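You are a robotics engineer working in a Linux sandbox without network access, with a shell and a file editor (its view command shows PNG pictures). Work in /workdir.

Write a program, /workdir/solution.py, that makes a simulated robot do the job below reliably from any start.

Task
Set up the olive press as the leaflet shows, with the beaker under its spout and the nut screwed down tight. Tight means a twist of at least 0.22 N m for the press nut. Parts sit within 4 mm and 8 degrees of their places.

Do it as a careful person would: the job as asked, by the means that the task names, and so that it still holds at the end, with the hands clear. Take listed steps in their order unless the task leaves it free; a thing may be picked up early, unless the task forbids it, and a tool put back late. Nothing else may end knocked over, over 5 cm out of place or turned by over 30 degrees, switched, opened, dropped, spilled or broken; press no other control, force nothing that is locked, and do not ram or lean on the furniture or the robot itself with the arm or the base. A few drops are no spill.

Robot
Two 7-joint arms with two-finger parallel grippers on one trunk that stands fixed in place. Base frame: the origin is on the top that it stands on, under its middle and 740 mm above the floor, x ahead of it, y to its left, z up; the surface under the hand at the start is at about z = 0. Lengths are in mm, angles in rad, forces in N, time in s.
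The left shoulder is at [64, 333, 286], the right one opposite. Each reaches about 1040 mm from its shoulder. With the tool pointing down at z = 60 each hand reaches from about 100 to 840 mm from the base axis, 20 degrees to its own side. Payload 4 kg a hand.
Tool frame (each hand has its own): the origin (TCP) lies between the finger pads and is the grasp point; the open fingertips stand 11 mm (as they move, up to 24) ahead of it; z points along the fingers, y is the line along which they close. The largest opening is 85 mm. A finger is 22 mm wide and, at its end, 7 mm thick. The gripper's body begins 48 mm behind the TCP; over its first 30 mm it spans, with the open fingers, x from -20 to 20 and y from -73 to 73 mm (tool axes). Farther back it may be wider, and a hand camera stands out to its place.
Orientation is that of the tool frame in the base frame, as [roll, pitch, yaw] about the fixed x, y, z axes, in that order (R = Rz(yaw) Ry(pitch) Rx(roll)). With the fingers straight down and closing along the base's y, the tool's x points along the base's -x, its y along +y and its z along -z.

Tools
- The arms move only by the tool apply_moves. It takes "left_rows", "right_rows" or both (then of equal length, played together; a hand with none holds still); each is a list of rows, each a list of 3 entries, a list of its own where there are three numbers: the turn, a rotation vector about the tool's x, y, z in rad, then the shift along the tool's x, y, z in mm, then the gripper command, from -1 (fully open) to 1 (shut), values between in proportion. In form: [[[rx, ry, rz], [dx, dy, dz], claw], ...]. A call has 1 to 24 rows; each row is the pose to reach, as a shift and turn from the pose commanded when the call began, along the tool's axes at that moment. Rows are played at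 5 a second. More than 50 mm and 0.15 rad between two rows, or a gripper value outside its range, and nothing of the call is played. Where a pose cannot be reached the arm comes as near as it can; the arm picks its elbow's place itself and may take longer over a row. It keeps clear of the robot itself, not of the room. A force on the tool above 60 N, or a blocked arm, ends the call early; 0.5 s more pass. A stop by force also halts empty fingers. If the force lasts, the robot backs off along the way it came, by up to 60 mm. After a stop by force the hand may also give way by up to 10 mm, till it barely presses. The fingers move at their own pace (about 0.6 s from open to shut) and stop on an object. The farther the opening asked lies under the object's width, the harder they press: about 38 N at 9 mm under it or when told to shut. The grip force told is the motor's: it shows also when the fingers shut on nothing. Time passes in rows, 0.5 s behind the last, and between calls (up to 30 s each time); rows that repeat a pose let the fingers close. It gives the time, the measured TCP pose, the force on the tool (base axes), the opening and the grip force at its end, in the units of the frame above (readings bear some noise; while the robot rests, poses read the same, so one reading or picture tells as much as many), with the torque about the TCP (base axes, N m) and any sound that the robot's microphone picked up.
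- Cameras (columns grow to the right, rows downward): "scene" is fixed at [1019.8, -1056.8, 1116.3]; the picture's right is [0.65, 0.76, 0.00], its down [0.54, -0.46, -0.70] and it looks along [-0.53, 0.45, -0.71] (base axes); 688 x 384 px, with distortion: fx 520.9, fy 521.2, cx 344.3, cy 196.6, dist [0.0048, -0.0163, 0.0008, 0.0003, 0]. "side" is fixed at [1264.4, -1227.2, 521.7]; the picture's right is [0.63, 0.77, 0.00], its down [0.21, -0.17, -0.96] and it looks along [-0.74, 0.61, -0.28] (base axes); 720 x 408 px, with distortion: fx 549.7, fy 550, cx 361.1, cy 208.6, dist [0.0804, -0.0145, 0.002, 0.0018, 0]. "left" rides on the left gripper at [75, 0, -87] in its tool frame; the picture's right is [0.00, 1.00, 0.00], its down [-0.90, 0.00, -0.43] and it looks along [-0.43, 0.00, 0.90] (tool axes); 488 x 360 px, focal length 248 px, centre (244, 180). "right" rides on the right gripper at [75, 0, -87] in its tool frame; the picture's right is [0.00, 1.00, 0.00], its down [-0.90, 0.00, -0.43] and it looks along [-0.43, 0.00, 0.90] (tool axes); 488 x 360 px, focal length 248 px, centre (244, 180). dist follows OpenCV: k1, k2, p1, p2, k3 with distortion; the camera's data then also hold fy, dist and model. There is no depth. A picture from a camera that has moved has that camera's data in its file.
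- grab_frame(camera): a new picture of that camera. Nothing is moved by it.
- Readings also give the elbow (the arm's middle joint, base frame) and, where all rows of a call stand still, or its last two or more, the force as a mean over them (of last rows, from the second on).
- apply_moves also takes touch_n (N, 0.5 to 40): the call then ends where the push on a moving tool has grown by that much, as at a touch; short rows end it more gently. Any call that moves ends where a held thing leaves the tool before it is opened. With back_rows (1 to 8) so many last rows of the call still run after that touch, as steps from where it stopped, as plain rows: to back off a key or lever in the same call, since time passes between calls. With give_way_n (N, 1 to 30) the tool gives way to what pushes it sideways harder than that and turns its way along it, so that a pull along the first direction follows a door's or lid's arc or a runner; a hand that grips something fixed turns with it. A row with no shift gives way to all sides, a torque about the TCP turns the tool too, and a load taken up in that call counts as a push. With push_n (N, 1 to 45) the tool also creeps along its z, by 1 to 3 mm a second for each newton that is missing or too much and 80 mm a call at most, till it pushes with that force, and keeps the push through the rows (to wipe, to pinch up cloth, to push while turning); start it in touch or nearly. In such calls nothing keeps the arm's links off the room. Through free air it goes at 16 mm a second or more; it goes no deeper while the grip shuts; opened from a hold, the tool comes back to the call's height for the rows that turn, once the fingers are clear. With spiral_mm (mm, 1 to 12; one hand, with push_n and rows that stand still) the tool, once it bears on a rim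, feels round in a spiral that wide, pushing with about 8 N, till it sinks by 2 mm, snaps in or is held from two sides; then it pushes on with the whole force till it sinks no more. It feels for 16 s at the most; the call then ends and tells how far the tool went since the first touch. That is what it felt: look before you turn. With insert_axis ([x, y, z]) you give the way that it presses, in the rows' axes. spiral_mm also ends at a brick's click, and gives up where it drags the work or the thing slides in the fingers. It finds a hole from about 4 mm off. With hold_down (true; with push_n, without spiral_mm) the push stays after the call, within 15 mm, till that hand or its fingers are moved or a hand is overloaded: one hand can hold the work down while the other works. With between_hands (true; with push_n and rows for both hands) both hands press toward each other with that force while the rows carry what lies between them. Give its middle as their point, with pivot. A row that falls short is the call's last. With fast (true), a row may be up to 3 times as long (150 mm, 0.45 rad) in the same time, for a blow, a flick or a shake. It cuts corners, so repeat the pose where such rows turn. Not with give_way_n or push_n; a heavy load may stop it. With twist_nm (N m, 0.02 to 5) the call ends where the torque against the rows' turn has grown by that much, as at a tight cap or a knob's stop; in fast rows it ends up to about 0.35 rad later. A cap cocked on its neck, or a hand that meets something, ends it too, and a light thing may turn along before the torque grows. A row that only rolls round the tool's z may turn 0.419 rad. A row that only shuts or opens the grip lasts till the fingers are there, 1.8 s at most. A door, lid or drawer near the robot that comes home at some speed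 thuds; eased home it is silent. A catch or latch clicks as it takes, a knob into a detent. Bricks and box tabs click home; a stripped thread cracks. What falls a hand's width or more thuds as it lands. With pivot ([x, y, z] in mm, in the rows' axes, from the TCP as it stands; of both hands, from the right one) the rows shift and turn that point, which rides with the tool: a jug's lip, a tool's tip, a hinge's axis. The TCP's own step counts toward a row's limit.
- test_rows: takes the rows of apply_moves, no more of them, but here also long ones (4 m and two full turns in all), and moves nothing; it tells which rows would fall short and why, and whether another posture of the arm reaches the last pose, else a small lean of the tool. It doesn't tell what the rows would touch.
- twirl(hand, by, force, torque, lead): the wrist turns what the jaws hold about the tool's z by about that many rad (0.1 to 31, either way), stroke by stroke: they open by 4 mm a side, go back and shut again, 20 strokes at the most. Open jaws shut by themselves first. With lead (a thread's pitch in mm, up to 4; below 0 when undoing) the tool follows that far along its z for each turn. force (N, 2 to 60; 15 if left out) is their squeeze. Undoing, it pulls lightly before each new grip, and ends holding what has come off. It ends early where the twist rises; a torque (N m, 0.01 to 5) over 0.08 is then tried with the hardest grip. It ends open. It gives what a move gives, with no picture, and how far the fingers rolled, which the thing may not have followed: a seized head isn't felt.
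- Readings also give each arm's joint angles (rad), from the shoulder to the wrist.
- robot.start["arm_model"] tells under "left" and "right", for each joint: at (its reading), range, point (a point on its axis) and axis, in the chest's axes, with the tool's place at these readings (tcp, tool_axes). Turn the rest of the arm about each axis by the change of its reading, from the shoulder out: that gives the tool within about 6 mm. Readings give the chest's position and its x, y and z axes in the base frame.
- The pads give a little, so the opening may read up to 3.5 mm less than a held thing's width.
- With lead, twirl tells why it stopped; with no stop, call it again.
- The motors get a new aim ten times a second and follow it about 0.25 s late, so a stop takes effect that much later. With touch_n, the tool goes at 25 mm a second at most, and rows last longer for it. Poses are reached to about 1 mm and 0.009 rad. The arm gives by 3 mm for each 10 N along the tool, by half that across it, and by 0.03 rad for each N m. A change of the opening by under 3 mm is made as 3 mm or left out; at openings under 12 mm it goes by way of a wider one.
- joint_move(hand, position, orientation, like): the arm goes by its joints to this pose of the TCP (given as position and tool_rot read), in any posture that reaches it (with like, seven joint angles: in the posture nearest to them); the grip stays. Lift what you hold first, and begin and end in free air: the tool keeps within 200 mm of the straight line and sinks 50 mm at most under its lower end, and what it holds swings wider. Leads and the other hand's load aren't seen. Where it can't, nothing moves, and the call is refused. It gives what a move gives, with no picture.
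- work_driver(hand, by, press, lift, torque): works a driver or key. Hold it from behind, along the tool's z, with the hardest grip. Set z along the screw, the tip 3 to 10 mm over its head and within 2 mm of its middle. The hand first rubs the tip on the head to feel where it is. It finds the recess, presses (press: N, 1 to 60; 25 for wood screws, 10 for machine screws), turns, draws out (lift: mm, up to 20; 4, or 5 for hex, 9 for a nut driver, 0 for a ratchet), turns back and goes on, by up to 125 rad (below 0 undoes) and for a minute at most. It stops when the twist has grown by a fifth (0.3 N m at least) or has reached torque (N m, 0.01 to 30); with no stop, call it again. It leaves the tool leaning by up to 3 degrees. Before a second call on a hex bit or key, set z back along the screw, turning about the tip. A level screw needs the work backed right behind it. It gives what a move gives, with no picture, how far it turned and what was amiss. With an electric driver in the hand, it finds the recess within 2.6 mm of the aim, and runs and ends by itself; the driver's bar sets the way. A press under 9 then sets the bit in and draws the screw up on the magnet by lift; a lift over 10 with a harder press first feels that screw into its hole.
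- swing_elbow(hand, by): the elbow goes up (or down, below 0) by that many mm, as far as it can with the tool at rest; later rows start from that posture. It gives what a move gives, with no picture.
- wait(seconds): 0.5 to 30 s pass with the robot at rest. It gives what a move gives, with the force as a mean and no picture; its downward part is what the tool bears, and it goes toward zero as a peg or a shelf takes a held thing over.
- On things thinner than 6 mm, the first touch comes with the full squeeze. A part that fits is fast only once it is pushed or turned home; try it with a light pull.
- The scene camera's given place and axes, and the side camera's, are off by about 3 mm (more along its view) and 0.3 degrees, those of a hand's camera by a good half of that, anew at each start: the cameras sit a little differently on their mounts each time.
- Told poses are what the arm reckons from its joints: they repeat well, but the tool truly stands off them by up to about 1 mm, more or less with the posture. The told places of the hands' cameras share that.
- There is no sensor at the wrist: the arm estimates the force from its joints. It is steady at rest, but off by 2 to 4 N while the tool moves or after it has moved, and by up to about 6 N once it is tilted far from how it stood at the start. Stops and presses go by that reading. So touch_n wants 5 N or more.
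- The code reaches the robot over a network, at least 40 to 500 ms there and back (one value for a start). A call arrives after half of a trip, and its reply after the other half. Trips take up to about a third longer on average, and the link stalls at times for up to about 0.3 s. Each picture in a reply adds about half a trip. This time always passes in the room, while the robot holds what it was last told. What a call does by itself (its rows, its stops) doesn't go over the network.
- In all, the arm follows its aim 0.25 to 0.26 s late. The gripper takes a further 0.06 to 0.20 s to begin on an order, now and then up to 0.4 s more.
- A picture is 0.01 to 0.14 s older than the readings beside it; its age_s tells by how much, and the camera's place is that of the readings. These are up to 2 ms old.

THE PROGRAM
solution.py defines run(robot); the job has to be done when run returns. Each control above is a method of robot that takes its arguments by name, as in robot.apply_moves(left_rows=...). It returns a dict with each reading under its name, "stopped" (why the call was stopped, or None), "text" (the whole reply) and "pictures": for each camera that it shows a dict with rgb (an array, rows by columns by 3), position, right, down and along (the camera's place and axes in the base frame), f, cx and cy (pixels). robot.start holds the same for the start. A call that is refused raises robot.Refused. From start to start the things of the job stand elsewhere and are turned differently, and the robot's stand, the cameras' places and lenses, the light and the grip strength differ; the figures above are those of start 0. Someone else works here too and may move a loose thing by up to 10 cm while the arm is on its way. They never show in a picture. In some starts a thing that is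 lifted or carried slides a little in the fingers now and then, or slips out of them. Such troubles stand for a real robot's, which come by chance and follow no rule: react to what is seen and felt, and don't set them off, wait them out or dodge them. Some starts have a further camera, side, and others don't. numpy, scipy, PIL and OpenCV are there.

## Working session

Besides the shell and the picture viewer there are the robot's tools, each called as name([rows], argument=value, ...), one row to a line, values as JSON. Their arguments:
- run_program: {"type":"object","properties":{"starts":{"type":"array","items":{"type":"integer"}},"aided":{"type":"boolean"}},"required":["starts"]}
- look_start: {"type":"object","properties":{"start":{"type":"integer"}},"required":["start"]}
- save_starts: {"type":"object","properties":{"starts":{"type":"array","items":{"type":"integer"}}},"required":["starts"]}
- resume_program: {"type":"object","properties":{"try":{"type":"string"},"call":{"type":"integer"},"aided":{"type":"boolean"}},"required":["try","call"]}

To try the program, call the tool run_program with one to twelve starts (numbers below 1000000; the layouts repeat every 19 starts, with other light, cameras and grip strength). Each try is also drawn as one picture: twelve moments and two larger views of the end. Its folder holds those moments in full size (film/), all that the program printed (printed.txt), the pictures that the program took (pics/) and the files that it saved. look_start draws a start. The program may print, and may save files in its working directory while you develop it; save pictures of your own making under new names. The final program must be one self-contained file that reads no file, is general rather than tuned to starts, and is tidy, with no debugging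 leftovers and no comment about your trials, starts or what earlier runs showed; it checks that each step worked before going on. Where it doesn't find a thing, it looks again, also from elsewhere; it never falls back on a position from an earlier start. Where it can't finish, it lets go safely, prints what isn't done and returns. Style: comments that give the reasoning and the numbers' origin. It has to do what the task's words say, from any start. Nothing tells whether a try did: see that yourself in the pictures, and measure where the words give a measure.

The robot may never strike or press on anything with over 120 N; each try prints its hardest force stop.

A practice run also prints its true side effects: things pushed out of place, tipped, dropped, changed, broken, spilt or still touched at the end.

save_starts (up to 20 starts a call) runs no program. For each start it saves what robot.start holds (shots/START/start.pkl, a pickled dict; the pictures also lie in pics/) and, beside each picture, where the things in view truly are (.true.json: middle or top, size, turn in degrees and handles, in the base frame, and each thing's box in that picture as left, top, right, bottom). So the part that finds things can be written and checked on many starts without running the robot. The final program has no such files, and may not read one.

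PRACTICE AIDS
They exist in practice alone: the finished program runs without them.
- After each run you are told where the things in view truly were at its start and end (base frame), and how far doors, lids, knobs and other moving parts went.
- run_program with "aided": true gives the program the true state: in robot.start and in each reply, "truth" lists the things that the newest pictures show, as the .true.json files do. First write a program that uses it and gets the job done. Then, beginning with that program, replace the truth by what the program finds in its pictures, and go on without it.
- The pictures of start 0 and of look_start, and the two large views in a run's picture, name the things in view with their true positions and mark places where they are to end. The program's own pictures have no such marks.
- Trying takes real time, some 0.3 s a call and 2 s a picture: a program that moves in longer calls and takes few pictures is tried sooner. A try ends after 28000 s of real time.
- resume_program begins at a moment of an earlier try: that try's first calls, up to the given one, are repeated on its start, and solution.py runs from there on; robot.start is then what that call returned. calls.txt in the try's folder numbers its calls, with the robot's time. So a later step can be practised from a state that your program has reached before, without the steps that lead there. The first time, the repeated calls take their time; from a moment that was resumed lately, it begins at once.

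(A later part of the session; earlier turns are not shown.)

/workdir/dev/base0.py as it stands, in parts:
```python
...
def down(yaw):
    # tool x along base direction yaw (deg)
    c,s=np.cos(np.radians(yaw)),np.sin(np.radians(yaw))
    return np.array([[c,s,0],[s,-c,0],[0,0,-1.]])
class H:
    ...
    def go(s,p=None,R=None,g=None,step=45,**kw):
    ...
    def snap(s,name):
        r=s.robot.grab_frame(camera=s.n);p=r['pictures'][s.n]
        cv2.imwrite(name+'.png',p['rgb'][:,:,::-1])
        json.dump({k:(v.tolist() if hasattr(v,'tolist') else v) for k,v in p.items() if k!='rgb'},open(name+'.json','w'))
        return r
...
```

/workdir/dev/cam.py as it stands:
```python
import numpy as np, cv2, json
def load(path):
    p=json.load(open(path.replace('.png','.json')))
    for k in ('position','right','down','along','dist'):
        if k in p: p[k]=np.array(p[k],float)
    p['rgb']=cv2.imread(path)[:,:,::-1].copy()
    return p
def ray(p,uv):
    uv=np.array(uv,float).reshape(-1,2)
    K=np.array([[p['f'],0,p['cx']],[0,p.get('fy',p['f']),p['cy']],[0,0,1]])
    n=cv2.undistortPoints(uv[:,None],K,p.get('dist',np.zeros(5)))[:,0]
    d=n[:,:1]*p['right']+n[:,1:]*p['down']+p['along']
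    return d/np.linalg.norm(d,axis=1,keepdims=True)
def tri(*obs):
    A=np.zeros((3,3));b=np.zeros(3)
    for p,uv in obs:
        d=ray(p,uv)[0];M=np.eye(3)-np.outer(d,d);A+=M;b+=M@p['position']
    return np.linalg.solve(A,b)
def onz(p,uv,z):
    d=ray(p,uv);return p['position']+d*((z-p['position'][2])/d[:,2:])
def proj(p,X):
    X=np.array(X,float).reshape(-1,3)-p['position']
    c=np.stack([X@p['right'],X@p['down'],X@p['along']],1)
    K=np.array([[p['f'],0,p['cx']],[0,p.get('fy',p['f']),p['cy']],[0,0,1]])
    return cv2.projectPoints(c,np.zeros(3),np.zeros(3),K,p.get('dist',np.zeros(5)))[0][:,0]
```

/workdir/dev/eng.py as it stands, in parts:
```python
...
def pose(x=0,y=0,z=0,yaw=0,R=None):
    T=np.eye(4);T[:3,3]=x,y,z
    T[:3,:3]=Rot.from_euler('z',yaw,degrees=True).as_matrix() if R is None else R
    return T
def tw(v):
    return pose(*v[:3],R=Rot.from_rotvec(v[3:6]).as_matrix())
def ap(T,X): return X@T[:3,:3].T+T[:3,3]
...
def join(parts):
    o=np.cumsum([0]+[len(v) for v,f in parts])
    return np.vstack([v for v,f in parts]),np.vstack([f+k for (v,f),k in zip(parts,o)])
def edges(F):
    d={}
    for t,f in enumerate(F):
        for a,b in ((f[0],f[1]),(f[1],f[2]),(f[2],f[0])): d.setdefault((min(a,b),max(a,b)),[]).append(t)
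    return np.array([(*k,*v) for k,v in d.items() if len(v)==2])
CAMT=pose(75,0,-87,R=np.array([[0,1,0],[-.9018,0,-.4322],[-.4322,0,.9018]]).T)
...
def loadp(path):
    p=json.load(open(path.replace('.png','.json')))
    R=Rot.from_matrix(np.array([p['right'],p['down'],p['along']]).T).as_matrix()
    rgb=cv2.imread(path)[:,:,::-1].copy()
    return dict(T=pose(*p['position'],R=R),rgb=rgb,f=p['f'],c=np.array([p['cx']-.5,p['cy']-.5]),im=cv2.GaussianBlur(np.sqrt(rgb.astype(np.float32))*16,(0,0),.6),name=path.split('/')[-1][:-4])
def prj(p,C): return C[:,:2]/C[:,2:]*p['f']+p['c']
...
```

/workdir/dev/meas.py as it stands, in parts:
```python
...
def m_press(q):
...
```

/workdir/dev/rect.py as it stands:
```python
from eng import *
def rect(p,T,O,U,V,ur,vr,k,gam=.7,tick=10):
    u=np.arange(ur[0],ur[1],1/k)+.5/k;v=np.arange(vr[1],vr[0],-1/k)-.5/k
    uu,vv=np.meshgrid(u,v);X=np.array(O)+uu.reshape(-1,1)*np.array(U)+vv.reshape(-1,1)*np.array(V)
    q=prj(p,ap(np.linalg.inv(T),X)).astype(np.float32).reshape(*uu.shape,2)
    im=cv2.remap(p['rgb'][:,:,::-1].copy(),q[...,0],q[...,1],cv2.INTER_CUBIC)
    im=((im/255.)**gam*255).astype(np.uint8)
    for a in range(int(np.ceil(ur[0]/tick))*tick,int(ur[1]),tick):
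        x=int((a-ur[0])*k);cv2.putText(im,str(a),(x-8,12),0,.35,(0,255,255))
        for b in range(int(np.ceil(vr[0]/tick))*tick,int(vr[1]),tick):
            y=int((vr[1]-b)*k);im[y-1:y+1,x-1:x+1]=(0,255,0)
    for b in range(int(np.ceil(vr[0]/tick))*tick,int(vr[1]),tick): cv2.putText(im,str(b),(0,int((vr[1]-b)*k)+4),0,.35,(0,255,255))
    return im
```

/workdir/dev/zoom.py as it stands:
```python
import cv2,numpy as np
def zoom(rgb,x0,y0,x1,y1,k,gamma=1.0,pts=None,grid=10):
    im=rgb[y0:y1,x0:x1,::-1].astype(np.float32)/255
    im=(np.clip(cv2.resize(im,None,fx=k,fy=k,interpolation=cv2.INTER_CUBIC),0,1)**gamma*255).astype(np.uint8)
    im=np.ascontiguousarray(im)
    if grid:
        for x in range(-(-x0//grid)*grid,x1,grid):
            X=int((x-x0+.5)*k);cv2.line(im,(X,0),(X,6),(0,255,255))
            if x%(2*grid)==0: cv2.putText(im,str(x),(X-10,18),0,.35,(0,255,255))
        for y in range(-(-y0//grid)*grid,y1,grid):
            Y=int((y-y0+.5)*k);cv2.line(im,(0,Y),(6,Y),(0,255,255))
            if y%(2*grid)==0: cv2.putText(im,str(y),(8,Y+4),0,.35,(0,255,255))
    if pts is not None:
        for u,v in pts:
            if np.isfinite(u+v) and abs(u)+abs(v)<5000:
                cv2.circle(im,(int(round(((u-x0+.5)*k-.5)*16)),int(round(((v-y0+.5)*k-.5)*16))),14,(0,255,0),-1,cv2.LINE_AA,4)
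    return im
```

View /workdir/v/a.png

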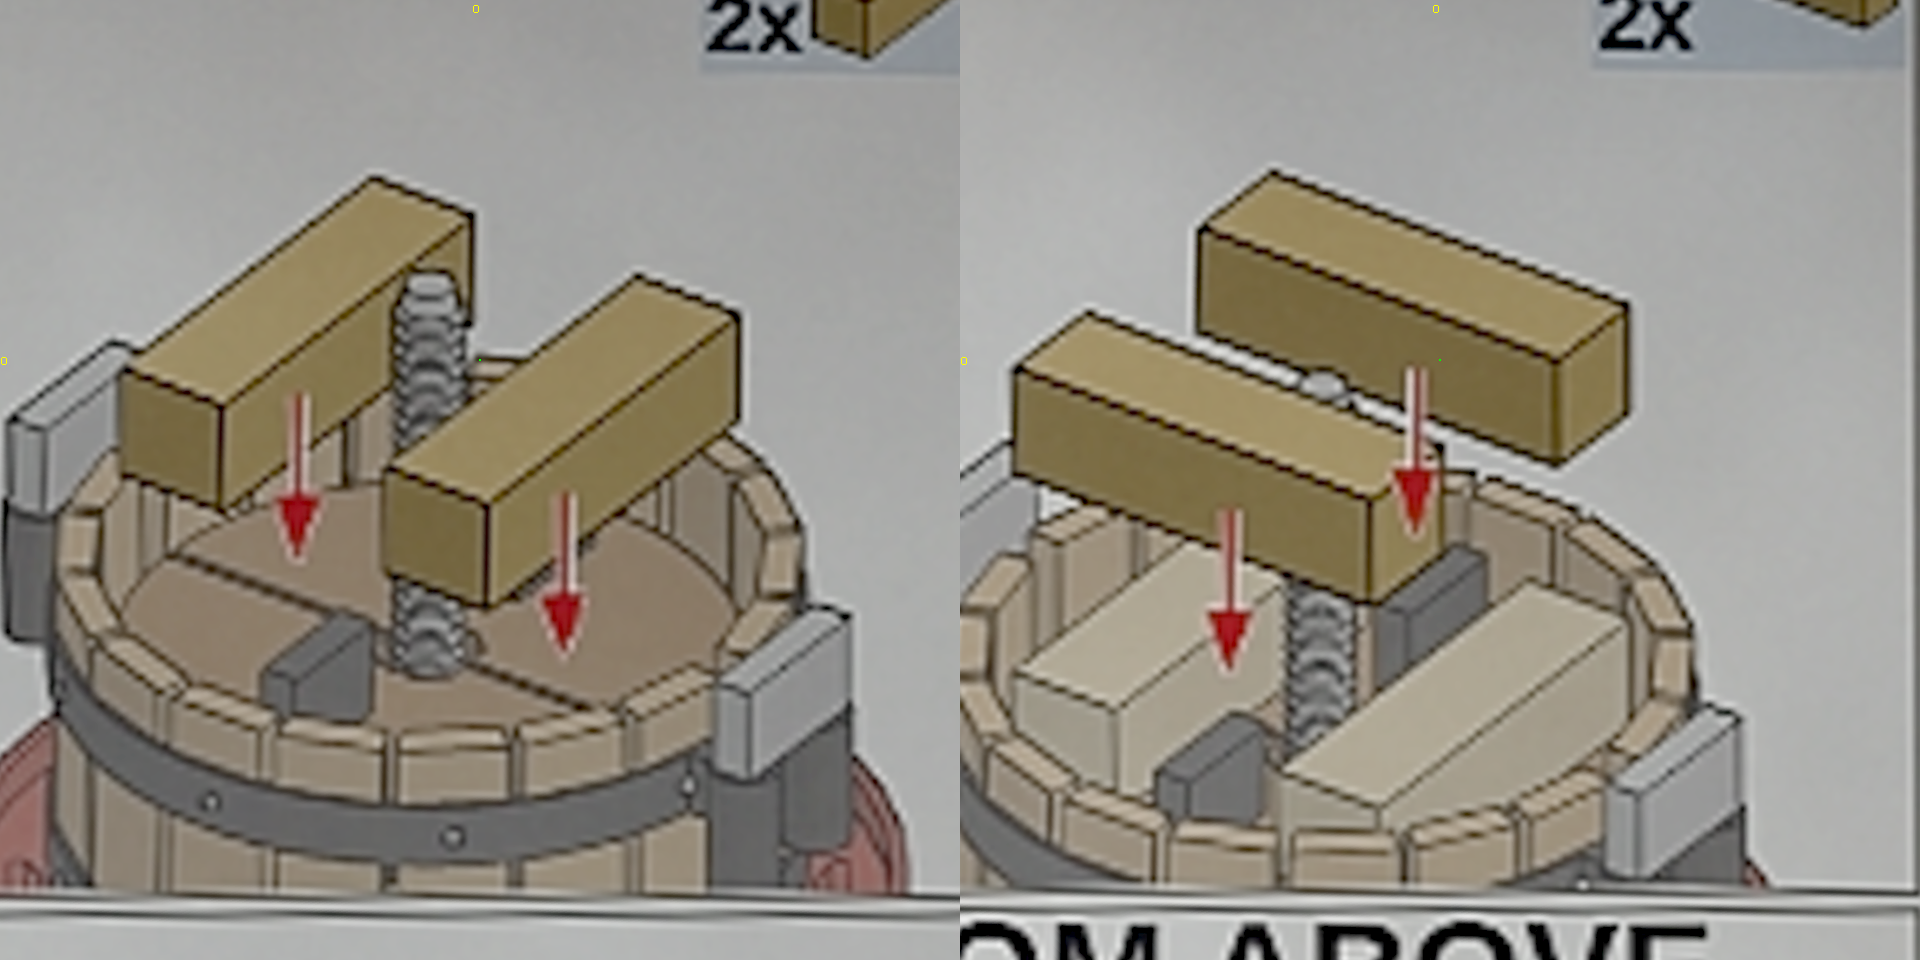

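View /workdir/v/b.png

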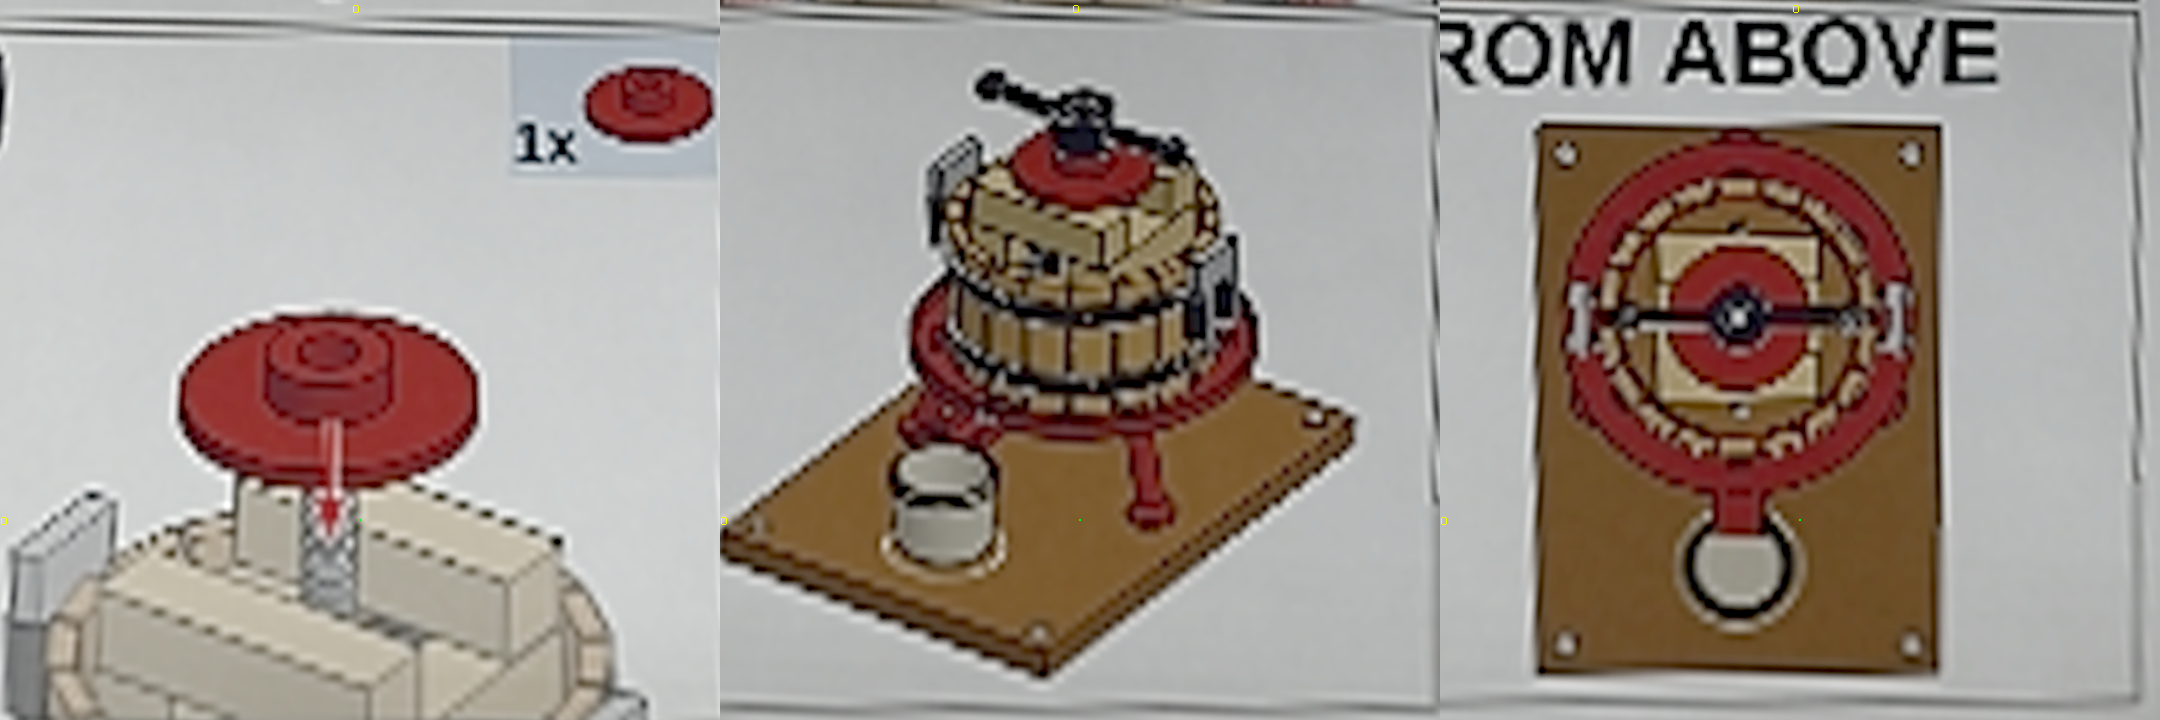

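```bash
cd /workdir/dev; python3 -c "
from rect import *;import pickle
x,vis,T=pickle.load(open('meas.pkl','rb'));L=lambda n:(loadp('../runs/003_start0/'+n+'.png'),T[n])
o=np.array([244.9,-300.4,0])
a=[rect(*L(n),o+[0,0,14.5],[1,0,0],[0,1,0],(80,190),(-45,45),5) for n in ('press180','press270','pressside2')]
from zoom import zoom
b=[]
for n,k in (('disc0',0),('nut90',6)):
    p=L(n)[0];Tc=CAMT@tw(x[k:k+6]);print(np.round(Tc[:3,3],2))
    X=np.array([(xx,s*y,z) for s in (1,-1) for xx in (-11,11) for y in (42.65,50) for z in (11,-26.5)])
    b.append(zoom(p['rgb'],80,200,245,360,5,.5,prj(p,ap(np.linalg.inv(Tc),X))))
cv2.imwrite('../v/a.png',np.vstack([np.hstack(a),np.hstack(b)]))
def bp(n,k,uv,ax,val):
    p=L(n)[0];Tc=CAMT@tw(x[k:k+6]);d=Tc[:3,:3]@np.r_[(np.array(uv)-p['c'])/p['f'],1];return (Tc[:3,3]+d*(val-Tc[ax,3])/d[ax]).round(1)
for n,k,pts in (('disc0',0,[(556,69),(622,69),(408,293),(1336,67),(1400,67),(1552,290),(748,558),(1214,554)]),('nut90',6,[(530,71),(593,71),(345,317),(1354,72),(1423,72),(1602,319),(706,625),(1232,625)])):
    for u,v in pts:
        uv=(u/4-.5,200+v/4-.5);print(n,uv,bp(n,k,uv,0,11),bp(n,k,uv,0,19.5))
"
```

```text
[ 75.69  -0.28 -90.97]
[ 72.92   0.44 -83.3 ]
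disc0 (138.5, 216.75) [ 11.  -49.2   6.1] [ 19.5 -42.7  -6.7]
disc0 (155.0, 216.75) [ 11.  -41.5   6. ] [ 19.5 -36.1  -6.7]
disc0 (101.5, 272.75) [ 11.  -48.9 -27.9] [ 19.5 -42.5 -36.2]
disc0 (333.5, 216.25) [11.  41.3  5.7] [19.5 35.8 -7. ]
disc0 (349.5, 216.25) [11.  48.6  5.6] [19.5 42.2 -7.1]
disc0 (387.5, 272.0) [ 11.   48.4 -28.2] [ 19.5  42.  -36.4]
disc0 (186.5, 339.0) [ 11.  -15.3 -50.4] [ 19.5 -13.3 -55.8]
disc0 (303.0, 338.0) [ 11.   14.9 -50.3] [ 19.5  12.9 -55.7]
nut90 (132.0, 217.25) [ 11.  -48.6   7.2] [ 19.5 -41.8  -5.2]
nut90 (147.75, 217.25) [ 11.  -41.7   7.2] [ 19.5 -35.9  -5.2]
nut90 (85.75, 278.75) [ 11.  -49.3 -26.6] [ 19.5 -42.5 -34.4]
nut90 (338.0, 217.5) [11.  41.3  7. ] [19.5 35.7 -5.4]
nut90 (355.25, 217.5) [11.  48.8  7. ] [19.5 42.1 -5.4]
nut90 (400.0, 279.25) [ 11.   49.2 -26.7] [ 19.5  42.5 -34.5]
nut90 (176.0, 355.75) [ 11.  -15.4 -49.1] [ 19.5 -13.2 -53.8]
nut90 (307.5, 355.75) [ 11.   15.1 -49.1] [ 19.5  13.1 -53.8]
```

View /workdir/v/a.png

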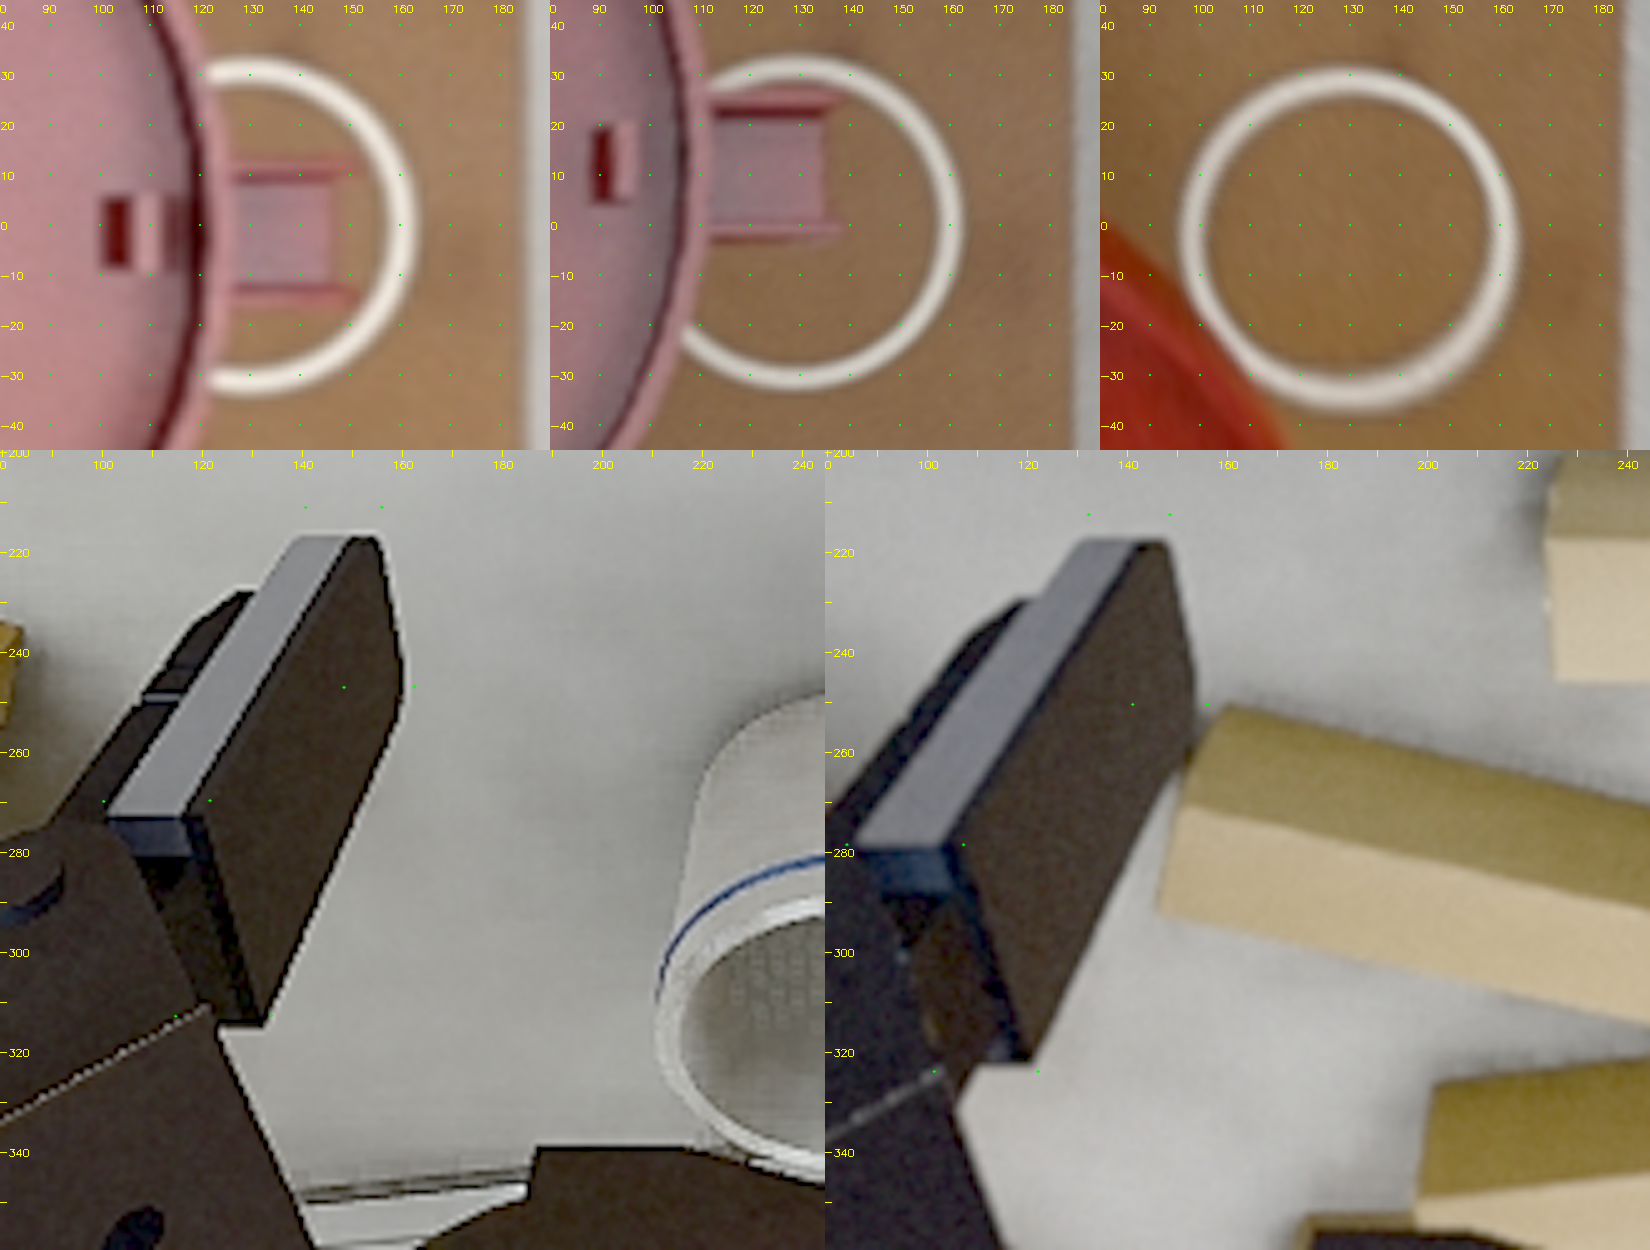

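```bash
cd /workdir; cat dev/base0.py | sed 's/^        print(s.n,.go.*$/        pass/' > solution.py; cat >> solution.py <<'E'
def run(robot):
    np.set_printoptions(suppress=True,precision=2,linewidth=160)
    r=H(robot,'right');l=H(robot,'left')
    def err(h,cp,cR): return np.r_[h.p-cp,Rot.from_matrix(h.R@cR.T).as_rotvec()*1000]
    cp,cR=r.p,r.R
    def mv(p,R=None,hold=0,step=45,g=-1.,**kw):
        nonlocal cp,cR
        R=cR if R is None else R;p=np.array(p,float)
        d=cR.T@(p-cp);w=Rot.from_matrix(cR.T@R).as_rotvec()
        n=int(max(1,np.ceil(np.linalg.norm(d)/step),np.ceil(np.linalg.norm(w)/.14)))
        rows=[[(w*min(1,(i+1)/n)).tolist(),(d*min(1,(i+1)/n)).tolist(),g] for i in range(n+hold)]
        r.r=robot.apply_moves(right_rows=rows,**kw);cp,cR=p,R
        return err(r,cp,cR)
    for tgt,yaw in (([330,-520,250],100),([380,-600,150],0),([300,-450,260],-60)):
        t=np.array(tgt,float);R=down(yaw)
        print('big',mv(t,R),r.r['right_wrist_force'])
        r.r=robot.wait(seconds=1);print(' wait',err(r,cp,cR))
        for k in range(3):
            e=err(r,t,R);mv(cp-e[:3],Rot.from_rotvec(-e[3:]/1000).as_matrix()@cR);print(' corr',err(r,t,R))
        off=cp-t
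        mv(cp+[0,0,-20],step=4);print(' down20',err(r,t+[0,0,-20],R),r.r['right_wrist_force'])
        mv(cp+[0,0,-10],step=2,touch_n=5);print(' down10',err(r,t+[0,0,-30],R),r.r['right_wrist_force'],r.r['stopped'])
        mv(cp+[2,0,0]);print(' x2',err(r,t+[2,0,-30],R))
        mv(cp+[0,.5,0]);print(' y.5',err(r,t+[2,.5,-30],R))
    for g in (-.5,0,.3,.5,.6,.8,1,.7,.4,0,-1):
        mv(cp,g=g);print('g',g,r.r['right_gripper_width'],r.r['right_grip_force'],r.r['clock'])
    t=robot.test_rows(right_rows=[[[0,0,0],[0,0,100],-1],[[0,0,3],[0,0,100],-1],[[0,0,3],[900,0,100],-1]]);print({k:v for k,v in t.items() if k not in('truth',)})
    t=robot.test_rows(right_rows=[[[0,0,0],[0,0,100],-1]]);print(t)
    l.go([420,100,330]);l.go(R=down(90));l.go([430,30,230],down(90)@Rot.from_euler('y',-60,degrees=True).as_matrix())
    r.go([430,-300,330]);r.go(R=down(0));r.go([430,-130,190])
    def pic(n):
        l.snap(n);json.dump(dict(p=r.p.tolist(),R=r.R.tolist(),w=r.r['right_gripper_width']),open(n+'_h.json','w'))
    pic('g_side')
    r.go(R=down(-90));pic('g_back85')
    r.go(g=.15);pic('g_back36')
    r.go(g=.8);pic('g_back8')
    r.go([430,-130,130]);r.go(R=down(0));pic('g_side8')
    r.go([430,-200,130]);r.go(R=down(90));pic('g_front8')
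E
```

```text
(no output)
```

run_program(starts=[0])

```text
start 0: the program ran to its end; ended at 93 s after 59 calls; force stops 0; side effects: none; picture: runs/004_start0/film.png
truly, at the start (base frame, mm): oil beaker middle [157.0, -734.0, 23.0], turned 96.0 degrees; filled press mat middle [412.0, -502.0, 12.0], turned 94.0 degrees; filled press mat middle [419.0, -711.0, 12.0], turned 91.0 degrees; basket half middle [174.0, -526.0, 40.0], turned 78.0 degrees; basket staple middle [299.0, -530.0, 37.0], turned 88.0 degrees; half plate middle [450.0, -103.0, 16.0], turned 102.0 degrees; basket half middle [139.0, -81.0, 40.0], turned 78.0 degrees; basket staple middle [301.0, -474.0, 37.0], turned 88.0 degrees; half plate middle [463.0, 68.0, 16.0], turned 90.0 degrees; press block middle [261.0, -149.0, 12.0], turned 90.0 degrees; press block middle [293.0, -98.0, 12.0], turned 101.0 degrees; press block middle [259.0, -23.0, 12.0], turned 72.0 degrees; press block middle [320.0, 36.0, 12.0], turned 90.0 degrees; thrust disc middle [283.0, -729.0, 9.0], turned 103.0 degrees; press nut middle [291.0, 111.0, 11.0], turned -150.0 degrees; staple rest middle [300.0, -502.0, 20.0], turned 88.0 degrees
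truly, at the end (base frame, mm): oil beaker middle [157.0, -734.0, 23.0], turned 96.0 degrees; filled press mat middle [412.0, -502.0, 12.0], turned 94.0 degrees; filled press mat middle [419.0, -711.0, 12.0], turned 91.0 degrees; basket half middle [174.0, -526.0, 40.0], turned 78.0 degrees; basket staple middle [299.0, -530.0, 37.0], turned 88.0 degrees; half plate middle [450.0, -103.0, 16.0], turned 102.0 degrees; basket half middle [139.0, -81.0, 40.0], turned 78.0 degrees; basket staple middle [301.0, -474.0, 37.0], turned 88.0 degrees; half plate middle [463.0, 68.0, 16.0], turned 90.0 degrees; press block middle [261.0, -149.0, 12.0], turned 90.0 degrees; press block middle [293.0, -98.0, 12.0], turned 101.0 degrees; press block middle [259.0, -23.0, 12.0], turned 72.0 degrees; press block middle [320.0, 36.0, 12.0], turned 90.0 degrees; thrust disc middle [283.0, -729.0, 9.0], turned 103.0 degrees; press nut middle [291.0, 111.0, 11.0], turned -150.0 degrees; staple rest middle [300.0, -502.0, 20.0], turned 88.0 degrees
big [ 0.5   0.4  -0.1  -1.7  -1.91 -3.33] [-1.5, 1.6, -1.5]
 wait [ 0.5   0.3  -0.1  -1.7  -1.91 -3.33]
 corr [-0.6  -0.4   0.2   3.66  2.27  3.67]
 corr [ 0.2   0.6   0.3  -0.62  3.54 -3.33]
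 corr [-0.2  -0.2  -0.1  -4.64 -2.45  3.67]
 down20 [-0.2  -0.3  -0.1  -2.85 -1.11  3.67] [0.2, 1.4, 1.5]
 down10 [ 0.1  -0.9  -0.4  -2.85 -1.11  3.67] [-2.2, 2.0, 0.2] None
 x2 [-0.5  -0.7  -0.5  -2.67 -2.09  3.67]
 y.5 [ 0.   -0.3  -0.4  -2.67 -2.09  3.67]
big [ -33.3    53.4    47.     -0.96    4.46 1179.99] [-1.1, 1.0, 0.6]
 wait [ -33.2    53.6    47.2    -1.7     1.41 1181.  ]
 corr [ -34.1    54.     46.6    -9.93   -1.51 1173.01]
 corr [ -34.8    53.7    46.1    -9.93   -1.51 1173.01]
 corr [ -36.1    53.7    46.1    -9.35   -2.35 1164.  ]
 down20 [ -36.2    54.6    45.2    -7.58   -1.18 1164.  ] [-0.9, -0.9, 0.5]
 down10 [ -35.8    54.4    50.7    -9.35   -2.35 1164.  ] [-2.2, 3.4, 0.5] stopped in row 4 (right hand): the force on the tool changed by as much as was asked; the commanded pose now lies on the row's line, as far along as the tool got
 x2 [ -38.2    52.6    50.5    -9.35   -2.35 1164.  ]
 y.5 [ -38.2    52.2    50.5    -9.35   -2.35 1164.  ]
big [  326.7     58.6    163.7     14.38     7.23 -1848.72] [-2.5, 0.3, -1.2]
 wait [  326.7     58.7    163.6     14.38     7.23 -1848.72]
 corr [360.7  390.9    3.6   -4.04   2.96   7.19]
 corr [272.7  532.2    3.1   -6.13   0.61   1.19]
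 corr [272.9  532.     3.1   -3.53   2.11   3.19]
 down20 [273.1  532.5    3.    -4.26  -0.63   3.19] [-1.5, 2.2, -0.5]
 down10 [273.1  532.3    3.4   -4.4    1.61   1.19] [-3.0, 0.9, -0.5] None
 x2 [270.5  530.9    3.    -4.26  -0.63   3.19]
 y.5 [270.6  530.3    3.    -5.26   1.11   2.19]
g -0.5 64.1 0.1 48.2
g 0 42.0 0.1 49.3
g 0.3 29.9 0.0 50.6
g 0.5 21.2 0.1 51.7
g 0.6 17.1 0.1 52.8
g 0.8 8.4 0.0 53.9
g 1 0.0 27.6 54.9
g 0.7 12.8 0.1 56.2
g 0.4 26.1 0.1 57.3
g 0 42.9 0.1 58.4
g -1 85.3 0.0 60.2
{'stopped': None, 'text': 'right hand would fall short: row 2, 3 (row 2: the arm would meet the other arm; short by 0.0 mm and 2.025 rad; no clear posture reaches the last pose from here)', 'right hand would fall short': 'row 2, 3 (row 2: the arm would meet the other arm; short by 0.0 mm and 2.025 rad; no clear posture reaches the last pose from here)', 'pictures': {}}
{'stopped': None, 'text': 'every row is in reach', 'every row is in reach': '', 'pictures': {}}
```

```bash
cd /workdir/dev; python3 -c "
from rect import *;import pickle
x,vis,T=pickle.load(open('meas.pkl','rb'));o=[]
for n,U,off in (('g_side',0,0),('g_back85',1,0),('g_back36',1,0),('g_back8',1,0),('g_side8',0,0),('g_front8',1,0)):
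    p=loadp('../runs/004_start0/'+n+'.png');h=json.load(open('../runs/004_start0/'+n+'_h.json'));R=np.array(h['R']);Tc=p['T']@tw(x[6:12]);print(n,h['p'],R[:,0].round(2),h['w'],ap(np.linalg.inv(pose(*h['p'],R=R)),Tc[:3,3]).round())
    o.append(rect(p,Tc,h['p'],R[:,U],-R[:,2],(-100,120),(-40,180),3,.45))
cv2.imwrite('../v/a.png',np.vstack([np.hstack(o[:3]),np.hstack(o[3:])]))
"
```

```text
g_side [428.5, -129.5, 190.1] [ 1. -0.  0.] 85.3 [  -2. -279.  -45.]
g_back85 [429.1, -129.0, 191.2] [-0.01 -1.   -0.  ] 85.3 [-278.    4.  -43.]
g_back36 [429.0, -129.0, 191.1] [-0. -1. -0.] 36.5 [-278.    3.  -43.]
g_back8 [429.0, -129.0, 191.1] [-0. -1. -0.] 9.3 [-278.    3.  -43.]
g_side8 [429.5, -129.7, 129.8] [1. 0. 0.] 9.3 [  -2. -279. -104.]
g_front8 [430.4, -200.3, 130.1] [-0.  1.  0.] 9.3 [ 350.   -3. -104.]
```

View /workdir/v/a.png

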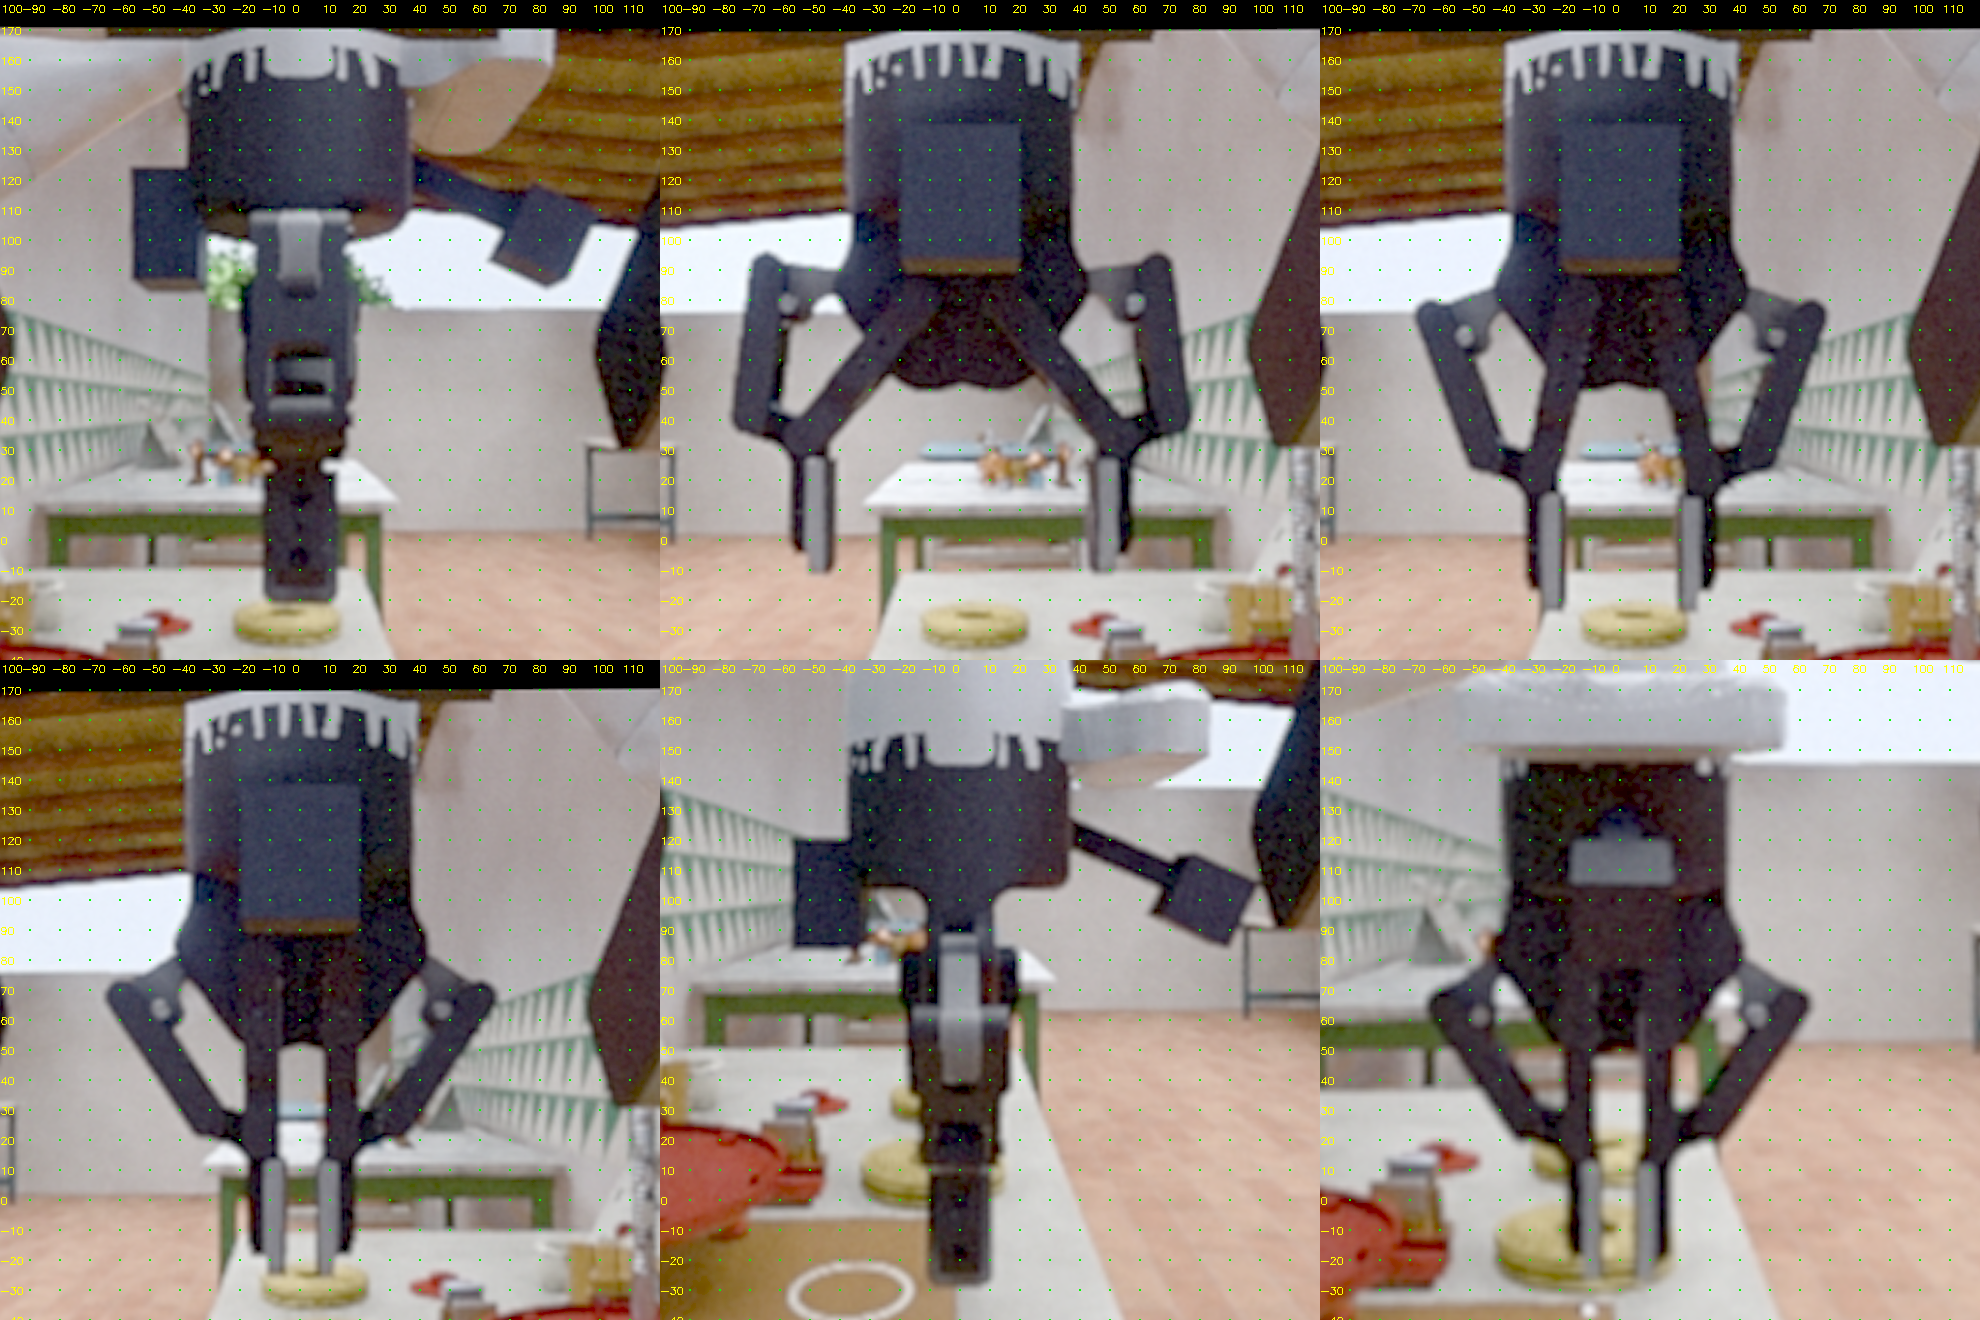

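```bash
cd /workdir/dev; cat > pressd.py <<'E'
from eng import *
import cam,meas,pickle
Q=dict(meas.Q);Q.update(R_x=130,R_0=29,R_1=33,T_R=92,T_r=89,B_t=15)
V,F=join(meas.m_press(Q));E=edges(F);out={}
for s in range(19):
    c=cam.load(f'../shots/{s}/pics/000_scene.png');rgb=c['rgb'].astype(float)
    m=((rgb[...,0]>2.5*rgb[...,1])&(rgb[...,0]>40)).astype(np.uint8);n,l,st,ce=cv2.connectedComponentsWithStats(m)
    k=1+st[1:,4].argmax();o=cam.onz(c,ce[k],72)[0]
    g=cv2.GaussianBlur(np.sqrt(rgb).astype(np.float32),(0,0),.8);gx=cv2.Sobel(g,-1,1,0);gy=cv2.Sobel(g,-1,0,1);mag=np.sqrt((gx**2+gy**2).sum(2));B=np.sqrt(rgb[...,2]).astype(np.float32)
    a=np.linspace(0,2*np.pi,40);ring=np.c_[130+31*np.cos(a),31*np.sin(a),15+0*a];rim=np.c_[92*np.cos(a),92*np.sin(a),80+0*a]
    t=np.linspace(0,1,20);bd=np.vstack([np.c_[185+0*t,-105+210*t,8+0*t],np.c_[60+125*t,105+0*t,8+0*t],np.c_[60+125*t,-105+0*t,8+0*t]])
    def sm(I,X):
        u=cam.proj(c,X).astype(np.float32);return cv2.remap(I,u[None,:,0],u[None,:,1],1).mean()
    best=max((3*sm(B,ap(T,ring))+sm(np.minimum(mag,15),ap(T,rim))+sm(np.minimum(mag,15),ap(T,bd)),o[0]+dx,o[1]+dy,y) for dx in range(-16,17,3) for dy in range(-16,17,3) for y in np.arange(-24,24,1.5) for T in [pose(o[0]+dx,o[1]+dy,0,y)])
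    print(s,np.round(best,0));out[s]=best[1:]
pickle.dump(out,open('pressd.pkl','wb'))
E
python3 pressd.py
```

```text
0 [  55.  236. -299.   -2.]
1 [  56.  243. -309.    0.]
2 [  55.  239. -301.    2.]
3 [  55.  236. -296.    2.]
4 [  59.  237. -303.    2.]
5 [  57.  239. -293.   -2.]
6 [  60.  244. -291.    0.]
7 [  59.  239. -301.   -2.]
8 [  58.  253. -350.    0.]
9 [  58.  239. -351.    2.]
10 [  60.  230. -286.    0.]
11 [  58.  240. -295.    0.]
12 [  53.  247. -303.    0.]
13 [  59.  246. -306.    2.]
14 [  56.  245. -301.    0.]
15 [  59.  244. -295.    2.]
16 [  54.  247. -297.    0.]
17 [  56.  244. -307.    0.]
18 [  56.  240. -343.   -2.]
```

```bash
cd /workdir/dev; python3 -c "
from rect import *;import pickle
np.set_printoptions(suppress=True,precision=2,linewidth=160)
for s in range(0,19,3):
    d=pickle.load(open(f'../shots/{s}/start.pkl','rb'));o=[]
    for h in ('left','right'):
        p=d['pictures'][h];T=pose(*d[h+'_position'],R=Rot.from_euler('xyz',d[h+'_tool_rot']).as_matrix());C=np.linalg.inv(T)@pose(*p['position'],R=np.array([p['right'],p['down'],p['along']]).T)
        o+=[C[:3,3],Rot.from_matrix(CAMT[:3,:3].T@C[:3,:3]).as_rotvec()*1000]
    print(*o)
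x,vis,T=pickle.load(open('meas.pkl','rb'));L=lambda n:(loadp('../runs/003_start0/'+n+'.png'),T[n])
B=pose(210.2,-533.6,0,168.2)@pose(yaw=58.2)
a=rect(*L('baskside'),ap(B,np.array([72.5,0,0])),B[:3,1],[0,0,1],(-40,50),(-5,90),6,.5)
B=pose(298.9,-502.9,0,-1.7)
b=rect(*L('stapside'),ap(B,np.array([0,-32,0])),B[:3,0],[0,0,1],(-40,40),(-5,90),6,.5)
c=rect(*L('disc0'),[155.6+28,-734.4,0],[0,1,0],[0,0,1],(-40,40),(-5,90),6,.7)
cv2.imwrite('../v/a.png',np.hstack([a,b,c]))
"
```

```text
[ 75.12  -0.09 -88.25] [ 2.    1.47 -1.64] [ 75.93  -0.23 -86.75] [ 1.87  0.13 -0.71]
[ 74.9   -0.27 -87.8 ] [ 2.1  -0.83 -0.13] [ 74.37  -0.91 -86.87] [ 1.76 -0.13 -0.73]
[ 75.2    0.08 -87.9 ] [ 2.95 -0.22 -0.02] [ 75.9    0.43 -87.  ] [3.31 0.57 0.02]
[ 74.82  -0.12 -87.75] [ 2.09 -0.41 -2.17] [ 74.     0.03 -86.6 ] [ 2.28  0.95 -1.35]
[ 74.82  -0.07 -87.95] [5.31 1.24 0.34] [ 75.9    0.37 -86.7 ] [4.38 1.03 1.54]
[ 75.2    0.17 -88.1 ] [ 3.89 -0.72 -1.58] [ 74.4    0.88 -86.6 ] [ 3.98 -0.51 -1.26]
[ 74.92  -0.03 -87.95] [ 2.45 -0.24 -3.01] [ 74.7   0.6 -86.7] [ 1.66 -0.92 -2.84]
```

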